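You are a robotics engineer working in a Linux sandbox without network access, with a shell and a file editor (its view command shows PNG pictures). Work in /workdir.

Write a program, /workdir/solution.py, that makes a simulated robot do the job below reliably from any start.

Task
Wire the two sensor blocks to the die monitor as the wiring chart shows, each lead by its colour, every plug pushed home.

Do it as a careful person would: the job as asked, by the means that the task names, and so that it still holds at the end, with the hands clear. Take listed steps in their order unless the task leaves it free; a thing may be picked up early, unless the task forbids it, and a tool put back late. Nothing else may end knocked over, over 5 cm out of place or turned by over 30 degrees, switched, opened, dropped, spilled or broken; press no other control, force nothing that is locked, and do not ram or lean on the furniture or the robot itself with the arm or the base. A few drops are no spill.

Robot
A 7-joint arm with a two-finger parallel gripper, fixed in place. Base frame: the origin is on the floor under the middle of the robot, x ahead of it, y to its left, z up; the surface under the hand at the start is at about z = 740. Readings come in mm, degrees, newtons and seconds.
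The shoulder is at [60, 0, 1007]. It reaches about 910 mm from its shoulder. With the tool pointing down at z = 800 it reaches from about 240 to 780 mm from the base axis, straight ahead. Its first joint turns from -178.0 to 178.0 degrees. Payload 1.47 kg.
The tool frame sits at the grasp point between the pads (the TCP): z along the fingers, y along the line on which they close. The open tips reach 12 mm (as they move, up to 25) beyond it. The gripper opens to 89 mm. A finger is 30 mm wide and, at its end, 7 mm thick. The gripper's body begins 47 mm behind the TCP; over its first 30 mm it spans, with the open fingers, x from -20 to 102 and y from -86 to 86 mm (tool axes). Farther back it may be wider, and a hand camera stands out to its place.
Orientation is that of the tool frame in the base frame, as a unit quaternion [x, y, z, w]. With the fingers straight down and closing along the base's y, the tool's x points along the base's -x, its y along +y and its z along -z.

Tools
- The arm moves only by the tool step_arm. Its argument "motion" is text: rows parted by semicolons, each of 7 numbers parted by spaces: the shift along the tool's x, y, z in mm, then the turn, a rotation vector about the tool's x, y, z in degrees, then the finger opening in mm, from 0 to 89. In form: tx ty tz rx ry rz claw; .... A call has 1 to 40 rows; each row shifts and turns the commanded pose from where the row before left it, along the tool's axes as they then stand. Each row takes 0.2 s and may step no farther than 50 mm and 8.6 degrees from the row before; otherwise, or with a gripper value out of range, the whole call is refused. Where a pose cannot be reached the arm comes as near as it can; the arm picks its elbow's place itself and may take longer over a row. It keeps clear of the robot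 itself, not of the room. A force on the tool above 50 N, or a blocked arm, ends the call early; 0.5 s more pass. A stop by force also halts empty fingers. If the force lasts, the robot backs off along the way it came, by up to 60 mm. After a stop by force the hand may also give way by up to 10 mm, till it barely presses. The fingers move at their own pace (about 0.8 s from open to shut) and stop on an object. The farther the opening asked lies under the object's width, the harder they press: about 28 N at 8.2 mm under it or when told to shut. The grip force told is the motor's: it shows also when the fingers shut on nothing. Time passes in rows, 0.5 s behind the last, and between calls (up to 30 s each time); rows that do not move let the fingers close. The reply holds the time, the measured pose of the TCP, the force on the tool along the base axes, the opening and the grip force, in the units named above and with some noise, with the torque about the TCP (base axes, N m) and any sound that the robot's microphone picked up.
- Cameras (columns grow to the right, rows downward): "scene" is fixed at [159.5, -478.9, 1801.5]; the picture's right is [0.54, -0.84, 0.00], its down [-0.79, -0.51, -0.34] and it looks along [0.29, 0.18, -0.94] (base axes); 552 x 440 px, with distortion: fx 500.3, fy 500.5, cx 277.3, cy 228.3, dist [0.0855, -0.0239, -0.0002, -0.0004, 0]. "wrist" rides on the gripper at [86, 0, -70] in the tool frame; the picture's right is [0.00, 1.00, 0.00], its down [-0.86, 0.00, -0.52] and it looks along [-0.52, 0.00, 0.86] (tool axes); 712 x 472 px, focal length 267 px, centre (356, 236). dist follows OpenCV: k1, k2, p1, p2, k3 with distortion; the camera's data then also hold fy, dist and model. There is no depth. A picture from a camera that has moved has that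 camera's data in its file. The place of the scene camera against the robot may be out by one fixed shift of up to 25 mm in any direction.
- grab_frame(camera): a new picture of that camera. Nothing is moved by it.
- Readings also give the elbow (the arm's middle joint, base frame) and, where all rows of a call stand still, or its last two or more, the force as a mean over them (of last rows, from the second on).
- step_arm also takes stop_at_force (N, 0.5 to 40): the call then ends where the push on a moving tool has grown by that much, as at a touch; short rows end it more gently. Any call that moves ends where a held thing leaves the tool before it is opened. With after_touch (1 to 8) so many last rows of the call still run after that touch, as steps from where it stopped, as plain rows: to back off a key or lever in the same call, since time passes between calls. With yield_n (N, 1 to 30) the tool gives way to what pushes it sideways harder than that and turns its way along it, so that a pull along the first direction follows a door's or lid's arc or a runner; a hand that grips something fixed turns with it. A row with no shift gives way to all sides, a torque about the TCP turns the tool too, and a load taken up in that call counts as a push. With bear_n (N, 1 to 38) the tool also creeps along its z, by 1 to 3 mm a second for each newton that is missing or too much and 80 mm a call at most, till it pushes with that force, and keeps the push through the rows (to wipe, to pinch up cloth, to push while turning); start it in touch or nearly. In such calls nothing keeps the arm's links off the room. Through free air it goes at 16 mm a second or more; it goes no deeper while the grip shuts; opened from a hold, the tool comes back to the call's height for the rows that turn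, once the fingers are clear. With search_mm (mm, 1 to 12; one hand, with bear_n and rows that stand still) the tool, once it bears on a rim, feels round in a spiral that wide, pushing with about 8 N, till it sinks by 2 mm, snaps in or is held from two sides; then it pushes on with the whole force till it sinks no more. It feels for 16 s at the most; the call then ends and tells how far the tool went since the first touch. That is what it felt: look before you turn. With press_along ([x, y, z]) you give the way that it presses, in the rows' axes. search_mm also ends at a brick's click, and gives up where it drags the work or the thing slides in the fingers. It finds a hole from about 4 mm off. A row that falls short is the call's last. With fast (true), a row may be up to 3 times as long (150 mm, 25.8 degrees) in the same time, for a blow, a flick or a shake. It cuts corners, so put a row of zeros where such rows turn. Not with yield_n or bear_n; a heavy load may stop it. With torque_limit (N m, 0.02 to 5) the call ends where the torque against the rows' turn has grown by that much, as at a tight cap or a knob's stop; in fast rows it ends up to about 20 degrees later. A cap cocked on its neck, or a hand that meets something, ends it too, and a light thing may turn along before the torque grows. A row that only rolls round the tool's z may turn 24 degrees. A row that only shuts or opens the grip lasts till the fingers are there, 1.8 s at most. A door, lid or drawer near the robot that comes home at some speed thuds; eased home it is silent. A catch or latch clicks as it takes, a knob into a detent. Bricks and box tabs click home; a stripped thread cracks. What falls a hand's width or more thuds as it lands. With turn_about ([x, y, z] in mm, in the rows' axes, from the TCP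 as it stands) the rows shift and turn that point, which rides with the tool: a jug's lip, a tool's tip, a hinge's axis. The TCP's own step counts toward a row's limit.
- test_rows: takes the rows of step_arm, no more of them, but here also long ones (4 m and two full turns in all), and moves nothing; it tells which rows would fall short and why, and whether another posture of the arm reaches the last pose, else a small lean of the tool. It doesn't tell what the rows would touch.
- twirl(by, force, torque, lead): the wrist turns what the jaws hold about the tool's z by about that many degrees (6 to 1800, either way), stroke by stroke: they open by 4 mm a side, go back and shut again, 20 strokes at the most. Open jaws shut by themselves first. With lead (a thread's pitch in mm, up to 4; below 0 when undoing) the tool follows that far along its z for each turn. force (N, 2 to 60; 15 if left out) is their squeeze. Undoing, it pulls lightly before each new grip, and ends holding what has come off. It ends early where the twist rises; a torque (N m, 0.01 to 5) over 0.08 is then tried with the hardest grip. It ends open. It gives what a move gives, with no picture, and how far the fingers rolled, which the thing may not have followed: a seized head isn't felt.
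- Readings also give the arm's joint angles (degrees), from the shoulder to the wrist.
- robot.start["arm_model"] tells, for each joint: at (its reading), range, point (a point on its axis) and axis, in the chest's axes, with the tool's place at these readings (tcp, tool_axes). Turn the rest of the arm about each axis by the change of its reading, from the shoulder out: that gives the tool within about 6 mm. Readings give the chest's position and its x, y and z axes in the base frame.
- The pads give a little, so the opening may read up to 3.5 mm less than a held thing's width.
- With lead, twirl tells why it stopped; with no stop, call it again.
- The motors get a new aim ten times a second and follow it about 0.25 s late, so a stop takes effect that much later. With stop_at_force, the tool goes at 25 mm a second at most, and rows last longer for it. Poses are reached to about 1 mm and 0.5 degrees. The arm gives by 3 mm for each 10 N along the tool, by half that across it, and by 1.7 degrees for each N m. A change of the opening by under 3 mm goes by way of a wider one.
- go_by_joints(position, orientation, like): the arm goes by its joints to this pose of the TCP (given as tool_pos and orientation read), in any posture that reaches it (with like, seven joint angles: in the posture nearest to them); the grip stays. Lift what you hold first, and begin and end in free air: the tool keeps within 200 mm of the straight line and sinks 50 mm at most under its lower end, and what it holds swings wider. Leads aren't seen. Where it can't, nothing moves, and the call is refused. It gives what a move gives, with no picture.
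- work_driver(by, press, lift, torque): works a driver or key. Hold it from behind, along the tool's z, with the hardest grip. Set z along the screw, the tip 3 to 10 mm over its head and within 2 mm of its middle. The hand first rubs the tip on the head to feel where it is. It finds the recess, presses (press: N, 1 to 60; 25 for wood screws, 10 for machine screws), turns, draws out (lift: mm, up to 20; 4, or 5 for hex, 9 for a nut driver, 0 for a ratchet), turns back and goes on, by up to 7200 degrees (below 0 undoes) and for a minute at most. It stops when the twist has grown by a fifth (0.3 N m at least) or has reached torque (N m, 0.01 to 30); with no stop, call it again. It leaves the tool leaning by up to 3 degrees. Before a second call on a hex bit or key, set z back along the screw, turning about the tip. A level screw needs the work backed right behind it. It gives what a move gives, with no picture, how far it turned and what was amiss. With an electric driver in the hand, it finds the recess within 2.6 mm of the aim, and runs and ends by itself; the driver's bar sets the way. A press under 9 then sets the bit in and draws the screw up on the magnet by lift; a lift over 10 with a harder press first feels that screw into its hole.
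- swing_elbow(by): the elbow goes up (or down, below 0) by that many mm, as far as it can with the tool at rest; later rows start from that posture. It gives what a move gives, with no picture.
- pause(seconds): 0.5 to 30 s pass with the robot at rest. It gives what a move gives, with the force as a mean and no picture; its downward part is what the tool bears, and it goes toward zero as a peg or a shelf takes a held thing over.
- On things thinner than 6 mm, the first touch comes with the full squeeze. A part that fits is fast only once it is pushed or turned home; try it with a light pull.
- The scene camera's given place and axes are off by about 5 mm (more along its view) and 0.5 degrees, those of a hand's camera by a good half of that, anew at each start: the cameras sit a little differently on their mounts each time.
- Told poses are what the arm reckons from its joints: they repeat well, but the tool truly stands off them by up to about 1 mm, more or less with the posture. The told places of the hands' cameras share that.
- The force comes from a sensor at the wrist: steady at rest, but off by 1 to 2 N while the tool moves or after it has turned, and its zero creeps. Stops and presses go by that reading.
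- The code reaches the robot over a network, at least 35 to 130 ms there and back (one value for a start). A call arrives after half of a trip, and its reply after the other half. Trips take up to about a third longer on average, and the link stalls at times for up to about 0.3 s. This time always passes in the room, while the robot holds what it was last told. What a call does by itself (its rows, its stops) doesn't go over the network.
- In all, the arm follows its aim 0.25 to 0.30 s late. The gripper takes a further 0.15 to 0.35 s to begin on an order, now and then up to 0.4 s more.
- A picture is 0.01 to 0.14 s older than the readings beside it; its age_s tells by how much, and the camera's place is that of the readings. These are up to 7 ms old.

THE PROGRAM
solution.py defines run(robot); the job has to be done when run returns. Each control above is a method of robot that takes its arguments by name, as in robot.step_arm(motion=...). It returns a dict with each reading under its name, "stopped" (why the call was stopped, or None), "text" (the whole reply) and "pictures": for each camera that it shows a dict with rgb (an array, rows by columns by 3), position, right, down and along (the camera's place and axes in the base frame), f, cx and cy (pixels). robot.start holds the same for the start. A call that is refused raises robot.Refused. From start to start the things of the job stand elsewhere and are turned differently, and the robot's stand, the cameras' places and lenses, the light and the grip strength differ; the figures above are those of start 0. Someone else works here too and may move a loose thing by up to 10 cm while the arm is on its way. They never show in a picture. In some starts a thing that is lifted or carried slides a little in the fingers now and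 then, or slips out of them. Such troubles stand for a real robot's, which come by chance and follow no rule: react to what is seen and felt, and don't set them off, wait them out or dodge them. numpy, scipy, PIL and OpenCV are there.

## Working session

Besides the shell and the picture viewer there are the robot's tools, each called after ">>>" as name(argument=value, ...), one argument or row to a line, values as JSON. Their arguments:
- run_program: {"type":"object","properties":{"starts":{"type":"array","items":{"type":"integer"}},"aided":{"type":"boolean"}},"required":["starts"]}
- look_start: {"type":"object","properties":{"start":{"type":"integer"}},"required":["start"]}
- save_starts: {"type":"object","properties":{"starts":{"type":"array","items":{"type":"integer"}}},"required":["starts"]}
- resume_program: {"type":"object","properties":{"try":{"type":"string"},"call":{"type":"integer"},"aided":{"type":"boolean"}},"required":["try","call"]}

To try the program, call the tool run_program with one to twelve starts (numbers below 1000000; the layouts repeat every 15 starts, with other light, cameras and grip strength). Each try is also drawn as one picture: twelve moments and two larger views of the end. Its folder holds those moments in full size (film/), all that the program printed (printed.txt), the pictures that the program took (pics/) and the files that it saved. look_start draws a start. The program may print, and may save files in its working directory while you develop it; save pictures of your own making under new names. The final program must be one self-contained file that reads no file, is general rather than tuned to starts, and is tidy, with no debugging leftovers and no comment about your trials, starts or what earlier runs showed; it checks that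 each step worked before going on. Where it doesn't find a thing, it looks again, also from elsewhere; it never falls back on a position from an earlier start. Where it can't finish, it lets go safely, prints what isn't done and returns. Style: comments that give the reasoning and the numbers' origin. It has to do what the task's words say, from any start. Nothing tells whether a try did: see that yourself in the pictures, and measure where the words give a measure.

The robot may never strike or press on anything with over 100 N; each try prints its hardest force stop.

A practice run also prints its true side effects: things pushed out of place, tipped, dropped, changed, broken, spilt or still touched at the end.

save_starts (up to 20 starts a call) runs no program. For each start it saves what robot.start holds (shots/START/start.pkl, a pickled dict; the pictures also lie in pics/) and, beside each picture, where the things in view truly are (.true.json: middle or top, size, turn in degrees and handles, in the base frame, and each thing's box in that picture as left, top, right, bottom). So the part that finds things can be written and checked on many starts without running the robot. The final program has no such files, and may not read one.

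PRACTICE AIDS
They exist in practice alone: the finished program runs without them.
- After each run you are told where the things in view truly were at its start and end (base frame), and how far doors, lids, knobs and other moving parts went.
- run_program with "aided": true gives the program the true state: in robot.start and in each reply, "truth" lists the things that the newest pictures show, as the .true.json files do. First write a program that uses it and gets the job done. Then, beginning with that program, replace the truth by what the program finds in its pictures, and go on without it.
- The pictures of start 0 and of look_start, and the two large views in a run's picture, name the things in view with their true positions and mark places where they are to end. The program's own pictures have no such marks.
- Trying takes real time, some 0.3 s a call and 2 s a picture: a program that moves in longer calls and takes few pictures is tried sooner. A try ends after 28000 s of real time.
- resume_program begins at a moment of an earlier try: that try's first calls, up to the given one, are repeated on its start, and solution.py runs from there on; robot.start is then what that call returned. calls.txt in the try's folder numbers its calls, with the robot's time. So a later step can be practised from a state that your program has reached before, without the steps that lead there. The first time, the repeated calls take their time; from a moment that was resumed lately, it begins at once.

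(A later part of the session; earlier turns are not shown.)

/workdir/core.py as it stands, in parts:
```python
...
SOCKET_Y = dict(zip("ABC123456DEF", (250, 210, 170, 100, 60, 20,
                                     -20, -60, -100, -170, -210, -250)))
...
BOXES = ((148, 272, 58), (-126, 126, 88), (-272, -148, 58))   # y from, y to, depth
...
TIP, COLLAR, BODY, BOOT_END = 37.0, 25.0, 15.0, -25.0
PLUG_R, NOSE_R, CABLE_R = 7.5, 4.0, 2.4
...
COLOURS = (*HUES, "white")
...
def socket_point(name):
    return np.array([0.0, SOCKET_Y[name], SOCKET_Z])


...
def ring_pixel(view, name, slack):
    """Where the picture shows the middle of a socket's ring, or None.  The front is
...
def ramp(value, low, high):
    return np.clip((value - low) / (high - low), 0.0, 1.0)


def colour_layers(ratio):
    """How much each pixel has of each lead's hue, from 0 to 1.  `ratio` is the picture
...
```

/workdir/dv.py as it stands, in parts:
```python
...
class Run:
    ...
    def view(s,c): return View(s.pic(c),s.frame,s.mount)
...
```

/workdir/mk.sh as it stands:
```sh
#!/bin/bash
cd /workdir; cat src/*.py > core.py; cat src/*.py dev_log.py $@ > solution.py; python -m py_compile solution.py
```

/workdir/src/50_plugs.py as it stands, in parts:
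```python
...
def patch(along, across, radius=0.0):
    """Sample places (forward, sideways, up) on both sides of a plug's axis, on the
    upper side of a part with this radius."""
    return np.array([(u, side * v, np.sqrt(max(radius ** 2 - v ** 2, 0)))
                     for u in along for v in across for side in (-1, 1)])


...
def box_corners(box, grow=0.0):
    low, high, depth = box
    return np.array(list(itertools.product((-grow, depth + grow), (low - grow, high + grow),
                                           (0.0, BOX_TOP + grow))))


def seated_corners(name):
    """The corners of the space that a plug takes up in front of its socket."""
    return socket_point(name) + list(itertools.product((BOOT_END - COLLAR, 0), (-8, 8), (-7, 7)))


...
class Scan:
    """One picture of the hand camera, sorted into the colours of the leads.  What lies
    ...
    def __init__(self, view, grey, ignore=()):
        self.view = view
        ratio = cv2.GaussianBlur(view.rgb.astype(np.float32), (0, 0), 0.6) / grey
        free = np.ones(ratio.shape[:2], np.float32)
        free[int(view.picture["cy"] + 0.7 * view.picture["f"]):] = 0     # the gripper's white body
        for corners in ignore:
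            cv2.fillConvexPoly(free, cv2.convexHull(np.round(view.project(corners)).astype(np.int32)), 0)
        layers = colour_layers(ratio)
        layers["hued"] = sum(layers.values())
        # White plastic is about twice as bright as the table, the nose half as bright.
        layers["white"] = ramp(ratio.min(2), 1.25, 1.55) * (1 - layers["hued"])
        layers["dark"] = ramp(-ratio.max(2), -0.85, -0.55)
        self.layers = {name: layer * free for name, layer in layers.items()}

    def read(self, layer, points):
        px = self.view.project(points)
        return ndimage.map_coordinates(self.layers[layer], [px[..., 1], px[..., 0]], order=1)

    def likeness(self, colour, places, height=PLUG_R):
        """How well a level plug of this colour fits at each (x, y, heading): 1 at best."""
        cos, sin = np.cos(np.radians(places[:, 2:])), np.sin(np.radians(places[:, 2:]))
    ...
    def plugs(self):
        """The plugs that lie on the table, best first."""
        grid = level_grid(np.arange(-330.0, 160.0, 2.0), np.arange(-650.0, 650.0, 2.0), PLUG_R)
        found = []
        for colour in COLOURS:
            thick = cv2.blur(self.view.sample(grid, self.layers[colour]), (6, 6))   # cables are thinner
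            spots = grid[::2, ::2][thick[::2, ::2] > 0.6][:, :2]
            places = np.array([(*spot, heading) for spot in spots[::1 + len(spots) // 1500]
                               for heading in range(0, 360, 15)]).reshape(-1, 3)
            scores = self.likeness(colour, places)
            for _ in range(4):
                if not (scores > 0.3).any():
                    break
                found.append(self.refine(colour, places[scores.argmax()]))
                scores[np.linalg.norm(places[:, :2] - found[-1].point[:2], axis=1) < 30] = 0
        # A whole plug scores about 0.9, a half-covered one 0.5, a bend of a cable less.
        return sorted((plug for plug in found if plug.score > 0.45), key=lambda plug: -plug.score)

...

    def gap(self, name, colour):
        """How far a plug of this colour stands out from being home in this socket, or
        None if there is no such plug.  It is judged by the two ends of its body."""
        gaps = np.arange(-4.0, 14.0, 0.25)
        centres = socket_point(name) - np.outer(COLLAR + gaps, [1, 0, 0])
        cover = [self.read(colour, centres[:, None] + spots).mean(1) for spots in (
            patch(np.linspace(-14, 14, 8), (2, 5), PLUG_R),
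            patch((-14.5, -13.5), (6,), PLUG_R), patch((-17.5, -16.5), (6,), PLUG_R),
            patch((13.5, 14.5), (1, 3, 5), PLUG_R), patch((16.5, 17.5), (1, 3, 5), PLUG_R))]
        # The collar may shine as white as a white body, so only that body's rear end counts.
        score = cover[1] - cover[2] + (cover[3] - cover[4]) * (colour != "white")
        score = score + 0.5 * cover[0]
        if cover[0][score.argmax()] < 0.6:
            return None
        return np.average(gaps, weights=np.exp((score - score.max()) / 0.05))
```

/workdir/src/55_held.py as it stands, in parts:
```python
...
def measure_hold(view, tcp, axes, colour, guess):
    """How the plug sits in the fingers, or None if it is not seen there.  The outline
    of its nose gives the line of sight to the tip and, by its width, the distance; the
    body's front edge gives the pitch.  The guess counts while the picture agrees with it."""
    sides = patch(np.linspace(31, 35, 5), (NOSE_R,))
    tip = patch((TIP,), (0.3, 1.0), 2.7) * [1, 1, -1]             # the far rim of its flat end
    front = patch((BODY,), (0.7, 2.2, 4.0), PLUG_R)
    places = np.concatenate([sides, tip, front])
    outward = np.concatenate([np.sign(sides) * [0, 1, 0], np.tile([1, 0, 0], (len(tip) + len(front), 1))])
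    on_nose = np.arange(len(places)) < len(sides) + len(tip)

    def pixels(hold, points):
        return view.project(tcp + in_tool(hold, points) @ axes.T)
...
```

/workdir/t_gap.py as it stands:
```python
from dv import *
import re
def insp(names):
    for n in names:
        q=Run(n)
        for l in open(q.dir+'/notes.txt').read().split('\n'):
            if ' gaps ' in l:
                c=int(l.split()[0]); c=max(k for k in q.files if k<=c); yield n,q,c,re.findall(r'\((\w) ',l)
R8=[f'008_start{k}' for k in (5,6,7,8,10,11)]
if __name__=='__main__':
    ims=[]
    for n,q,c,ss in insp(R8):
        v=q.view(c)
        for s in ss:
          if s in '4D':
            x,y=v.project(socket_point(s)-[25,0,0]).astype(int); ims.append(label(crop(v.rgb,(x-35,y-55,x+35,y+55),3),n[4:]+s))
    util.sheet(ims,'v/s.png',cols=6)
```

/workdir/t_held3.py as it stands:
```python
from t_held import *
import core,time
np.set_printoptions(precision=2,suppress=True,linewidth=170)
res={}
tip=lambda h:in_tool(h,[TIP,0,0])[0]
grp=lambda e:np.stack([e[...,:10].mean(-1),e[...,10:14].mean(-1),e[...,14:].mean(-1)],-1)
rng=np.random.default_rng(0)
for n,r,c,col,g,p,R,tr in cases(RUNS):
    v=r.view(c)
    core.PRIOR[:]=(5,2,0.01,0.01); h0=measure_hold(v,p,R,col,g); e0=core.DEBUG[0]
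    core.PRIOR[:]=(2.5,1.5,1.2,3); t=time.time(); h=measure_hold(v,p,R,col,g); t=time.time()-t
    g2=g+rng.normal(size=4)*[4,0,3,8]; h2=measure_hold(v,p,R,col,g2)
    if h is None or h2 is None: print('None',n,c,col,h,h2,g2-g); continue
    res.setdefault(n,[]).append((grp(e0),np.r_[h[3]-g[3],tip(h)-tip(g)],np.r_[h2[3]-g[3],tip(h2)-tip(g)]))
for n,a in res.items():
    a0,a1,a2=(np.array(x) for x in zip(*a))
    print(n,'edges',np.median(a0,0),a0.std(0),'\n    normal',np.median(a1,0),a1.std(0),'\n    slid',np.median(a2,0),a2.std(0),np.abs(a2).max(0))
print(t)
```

View /workdir/v/s.png

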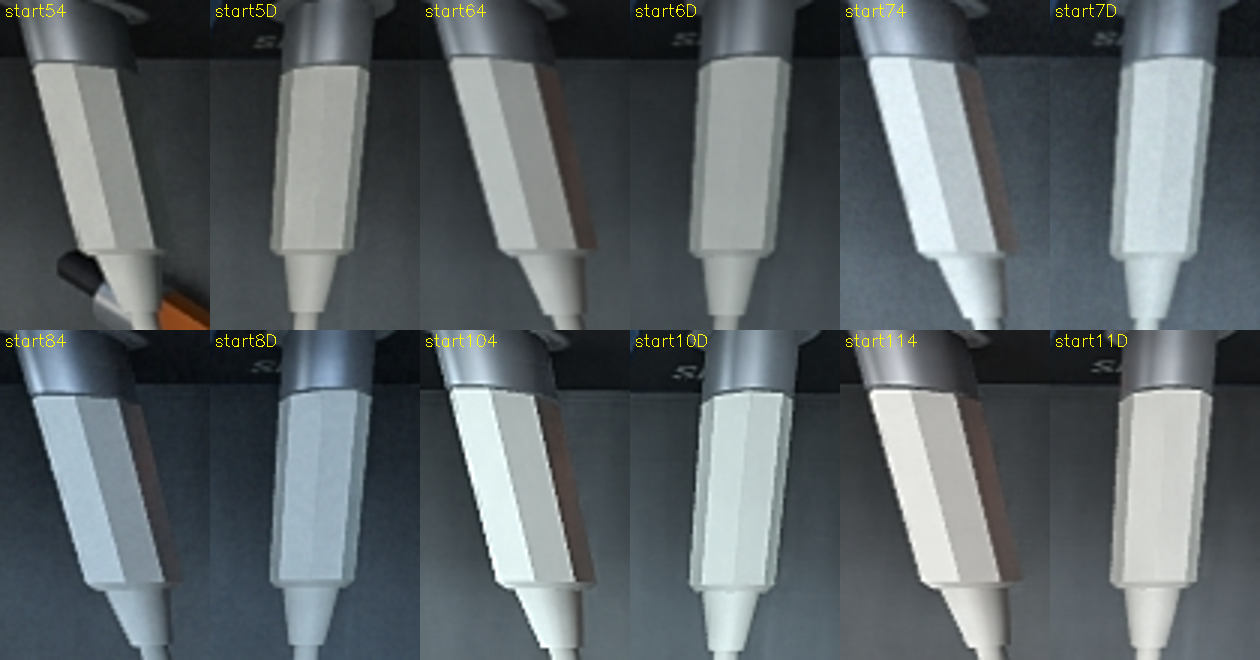

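```bash
cd /workdir && python - <<'E'
s=open('src/50_plugs.py').read()
old=s[s.index("        layers = colour_layers(ratio)\n"):s.index("    def read(self")]
new='''        layers = colour_layers(ratio)
        layers["hued"] = sum(layers.values())
        # White plastic is about twice as bright as the table around it, the nose half as
        # bright.  That has to be judged locally, since the hand shades what is near it.
        bright = ratio.mean(2)
        table = free * (bright > 0.45) * (bright < 1.4) * (layers["hued"] < 0.1)
        local = (cv2.blur(bright * table, (71, 71)) + 0.02) / (cv2.blur(table, (71, 71)) + 0.02)
        layers["white"] = ramp(ratio.min(2) / local, 1.25, 1.55) * (1 - layers["hued"])
        layers["dark"] = ramp(-ratio.max(2) / local, -0.85, -0.55)
        layers["bright"] = bright / local
        self.layers = {name: layer * free for name, layer in layers.items()}

'''
s=s.replace(old,new)
old=s[s.index("    def gap(self"):]
new='''    def gap(self, name, colour):
        """How far a plug of this colour stands out from being home in this socket, or
        None if there is no such plug.  It is judged by where its body meets its collar."""
        gaps = np.arange(-4.0, 14.0, 0.25)
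        centres = socket_point(name) - np.outer(COLLAR + gaps, [1, 0, 0])

        def cover(layer, along):
            return self.read(layer, centres[:, None] + patch(along, (1, 2.5, 4), PLUG_R)).mean(1)

        # The collar may shine enough to pass for white, but the body is brighter still.
        layer = "bright" if colour == "white" else colour
        body = cover(colour, np.linspace(-14, 14, 8))
        score = cover(layer, (BODY - 1.2, BODY - 0.4)) - cover(layer, (BODY + 0.4, BODY + 1.2)) + body
        if body[score.argmax()] < 0.6:
            return None
        return np.average(gaps, weights=np.exp((score - score.max()) / 0.05))


'''
s=s.replace(old,new)
open('src/50_plugs.py','w').write(s)
E
./mk.sh; python - <<'E'
from t_gap import *
for n,q,c,ss in insp(R8):
    sc=Scan(q.view(c),q.grey); W=dict(zip('123456ABCDEF','yellow red blue white orange green yellow blue red white green orange'.split()))
    print(n,[(s,None if sc.gap(s,W[s]) is None else round(sc.gap(s,W[s]),1)) for s in ss],[s for s in ss if ring_pixel(q.view(c),s,3) is not None], [(s,k) for s in ss for k in COLOURS if k!=W[s] and sc.gap(s,k) is not None])
r=Run('008_start5')
for c in (198,217):
    sc=Scan(r.view(c),r.grey,[box_corners(b,1) for b in BOXES]); print([(p.colour,p.point[:2].round(),round(p.score,2)) for p in sc.plugs()])
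# all overview / hover scans: white scores and false ones
import re,time
for n in R8[1:4]:
    r=Run(n); out=[]
    for l in open(r.dir+'/notes.txt').read().split('\n'):
        m=re.match(r'\s*(\d+) (close|== plug)',l)
        if m and int(m.group(1))>130:
            c=int(m.group(1)); sc=Scan(r.view(c),r.grey,[box_corners(b,1) for b in BOXES]+[seated_corners(s) for s in SOCKET_Y])
            out.append(' '.join(f'{p.point[0]:.0f},{p.point[1]:.0f}:{p.score:.2f}' for p in sc.plugs() if p.colour=='white'))
    print(n,' | '.join(out))
E
```

```text
008_start5 [('1', np.float64(-0.3)), ('2', np.float64(-0.3)), ('3', np.float64(-0.2)), ('A', np.float64(-0.4)), ('B', np.float64(-0.3)), ('C', np.float64(-0.4))] [] []
008_start5 [('4', np.float64(0.3)), ('5', None), ('6', np.float64(0.2)), ('D', np.float64(0.3)), ('E', np.float64(0.2)), ('F', np.float64(-0.0))] [] []
008_start6 [('1', np.float64(0.2)), ('2', np.float64(0.3)), ('3', np.float64(0.3)), ('A', np.float64(-0.0)), ('B', np.float64(0.1)), ('C', np.float64(0.1))] [] []
008_start6 [('4', np.float64(-0.1)), ('5', np.float64(-0.5)), ('6', np.float64(-0.3)), ('D', np.float64(-0.3)), ('E', np.float64(-0.4)), ('F', np.float64(-0.6))] [] []
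008_start7 [('1', np.float64(-0.4)), ('2', np.float64(-0.4)), ('3', np.float64(-0.2)), ('A', np.float64(-0.6)), ('B', np.float64(-0.5)), ('C', np.float64(-0.5))] [] []
008_start7 [('4', np.float64(0.1)), ('5', np.float64(-0.2)), ('6', np.float64(0.2)), ('D', np.float64(0.0)), ('E', np.float64(0.3)), ('F', np.float64(-0.2))] [] []
008_start8 [('1', np.float64(0.2)), ('2', np.float64(0.9)), ('3', np.float64(0.1)), ('A', np.float64(0.0)), ('B', np.float64(0.7)), ('C', np.float64(0.1))] [] []
008_start8 [('4', np.float64(0.8)), ('5', np.float64(0.1)), ('6', np.float64(0.2)), ('D', np.float64(0.1)), ('E', np.float64(-0.2)), ('F', np.float64(-0.2))] [] []
008_start10 [('1', np.float64(-0.2)), ('2', np.float64(-0.1)), ('3', np.float64(-0.1)), ('A', np.float64(-0.7)), ('B', np.float64(-0.6)), ('C', np.float64(-0.5))] [] []
008_start10 [('4', np.float64(0.4)), ('5', np.float64(0.3)), ('6', np.float64(0.4)), ('D', np.float64(0.6)), ('E', np.float64(0.8)), ('F', np.float64(0.6))] [] []
008_start11 [('1', np.float64(-0.4)), ('2', np.float64(-0.4)), ('3', np.float64(-0.2)), ('A', np.float64(-0.5)), ('B', np.float64(-0.5)), ('C', np.float64(-0.5))] [] []
008_start11 [('4', np.float64(0.3)), ('5', np.float64(0.2)), ('6', np.float64(0.4)), ('D', np.float64(0.1)), ('E', np.float64(0.2)), ('F', np.float64(0.5))] [] []
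[('white', array([-173., -146.]), np.float32(0.95)), ('orange', array([-51.,   6.]), np.float32(0.6)), ('white', array([ 158., -169.]), np.float32(0.56))]
[('white', array([-141., -288.]), np.float32(0.91)), ('green', array([ -22., -354.]), np.float32(0.88)), ('orange', array([ -58., -326.]), np.float32(0.84)), ('green', array([-16., -48.]), np.float32(0.64))]
008_start6 -125,-463:0.88 -204,-136:0.82 | -204,-137:0.74 | -125,-463:0.88 -204,-136:0.85 |  | -124,-462:0.91 -199,-134:0.84 | -124,-462:0.91 -199,-134:0.84 | -199,-134:0.97 | -166,-283:0.94 | -166,-284:0.95 |  | 157,-93:0.58 |  | 
008_start7 -191,-375:0.90 -224,-40:0.89 | -223,-40:0.80 | -190,-375:0.91 -224,-40:0.88 | -223,-40:0.86 -191,-365:0.71 | -191,-375:0.89 -224,-40:0.88 | -224,-40:0.94 | -199,-273:0.85 | -200,-274:0.95 |  |  |  | 
008_start8 -162,-466:0.93 -150,-130:0.90 | -151,-129:0.95 157,-310:0.48 | -151,-130:0.91 -163,-465:0.91 | -151,-132:0.68 | -163,-465:0.92 -150,-130:0.79 | -151,-128:0.88 | -186,-277:0.82 | 149,-298:0.52 | -186,-277:0.85 | -186,-279:0.96 | -144,-261:0.93 | -145,-262:0.96 |  | 
```

```bash
cd /workdir && sed -i 's/np.arange(-330.0, 160.0, 2.0), np.arange(-650.0, 650.0, 2.0), PLUG_R/np.arange(-330.0, 126.0, 2.0), np.arange(-600.0, 600.0, 2.0), PLUG_R/' src/50_plugs.py && sed -i 's/sides = patch(np.linspace(31, 35, 5), (NOSE_R,))/sides = patch(np.linspace(31, 35, 5), (NOSE_R - 0.1,))/' src/55_held.py && ./mk.sh && python t_held3.py; python dv.py 008_start5 c 26 28 30 45 47 49 203 205 207 210
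```

```text
None 008_start8 106 blue [ 0.14  0.09 22.17 -6.54] None [-1.44  0.   -4.32 16.95]
007_start0 edges [-0.05  0.39 -0.28] [0.04 0.46 0.25] 
    normal [-3.2  -1.54 -0.2  -0.55] [11.31  0.76  0.2   0.65] 
    slid [-3.57 -1.58 -0.2  -0.63] [1.48 0.81 0.2  0.56] [5.52 3.22 0.39 1.57]
007_start3 edges [ 0.01  0.47 -0.28] [0.05 0.28 0.22] 
    normal [-1.73 -0.75 -0.86  0.31] [10.79  1.08  0.27  0.85] 
    slid [-3.48 -0.66 -0.87 -0.61] [14.22  1.07  0.27  0.9 ] [41.48  2.22  1.4   2.36]
008_start5 edges [ 0.07  0.58 -0.22] [0.09 0.53 0.38] 
    normal [-1.44 -1.41 -0.57  0.82] [1.97 0.8  0.21 0.78] 
    slid [-1.84 -1.43 -0.57  0.41] [3.42 0.9  0.21 1.4 ] [8.75 3.49 0.93 5.04]
008_start6 edges [ 0.07  0.32 -0.33] [0.1  0.43 0.19] 
    normal [-0.45 -1.52 -0.95  0.76] [1.45 1.07 0.22 0.79] 
    slid [-0.78 -1.59 -0.95  0.86] [11.02  1.05  0.22  1.6 ] [40.4   3.19  1.19  3.87]
008_start7 edges [ 0.13  1.2  -0.18] [0.1  0.45 0.27] 
    normal [-0.76 -1.2  -0.72  1.32] [1.48 1.1  0.22 0.79] 
    slid [-0.8  -1.23 -0.72  1.25] [4.53 1.02 0.22 1.37] [15.67  2.95  1.11  5.17]
008_start8 edges [-0.06  0.97 -0.2 ] [0.1  0.44 0.34] 
    normal [-3.08  0.05  0.3   0.03] [2.11 0.75 0.28 1.05] 
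    slid [-3.45  0.37  0.29 -0.27] [7.97 0.79 0.28 1.1 ] [38.17  1.88  0.94  3.38]
008_start10 edges [-0.06  0.78 -0.21] [0.1  0.39 0.22] 
    normal [-2.23 -0.04 -0.34  0.23] [8.08 1.07 0.19 1.16] 
    slid [-3.46  0.   -0.33 -0.3 ] [13.54  1.04  0.19  1.71] [42.59  1.84  0.63  4.21]
008_start11 edges [ 0.03  0.93 -0.17] [0.06 0.57 0.34] 
    normal [-1.52 -0.44  1.34  0.42] [1.63 1.14 0.31 0.67] 
    slid [-2.33 -0.48  1.34  0.21] [7.48 1.15 0.31 0.72] [39.18  2.62  1.84  1.74]
0.22677111625671387
```

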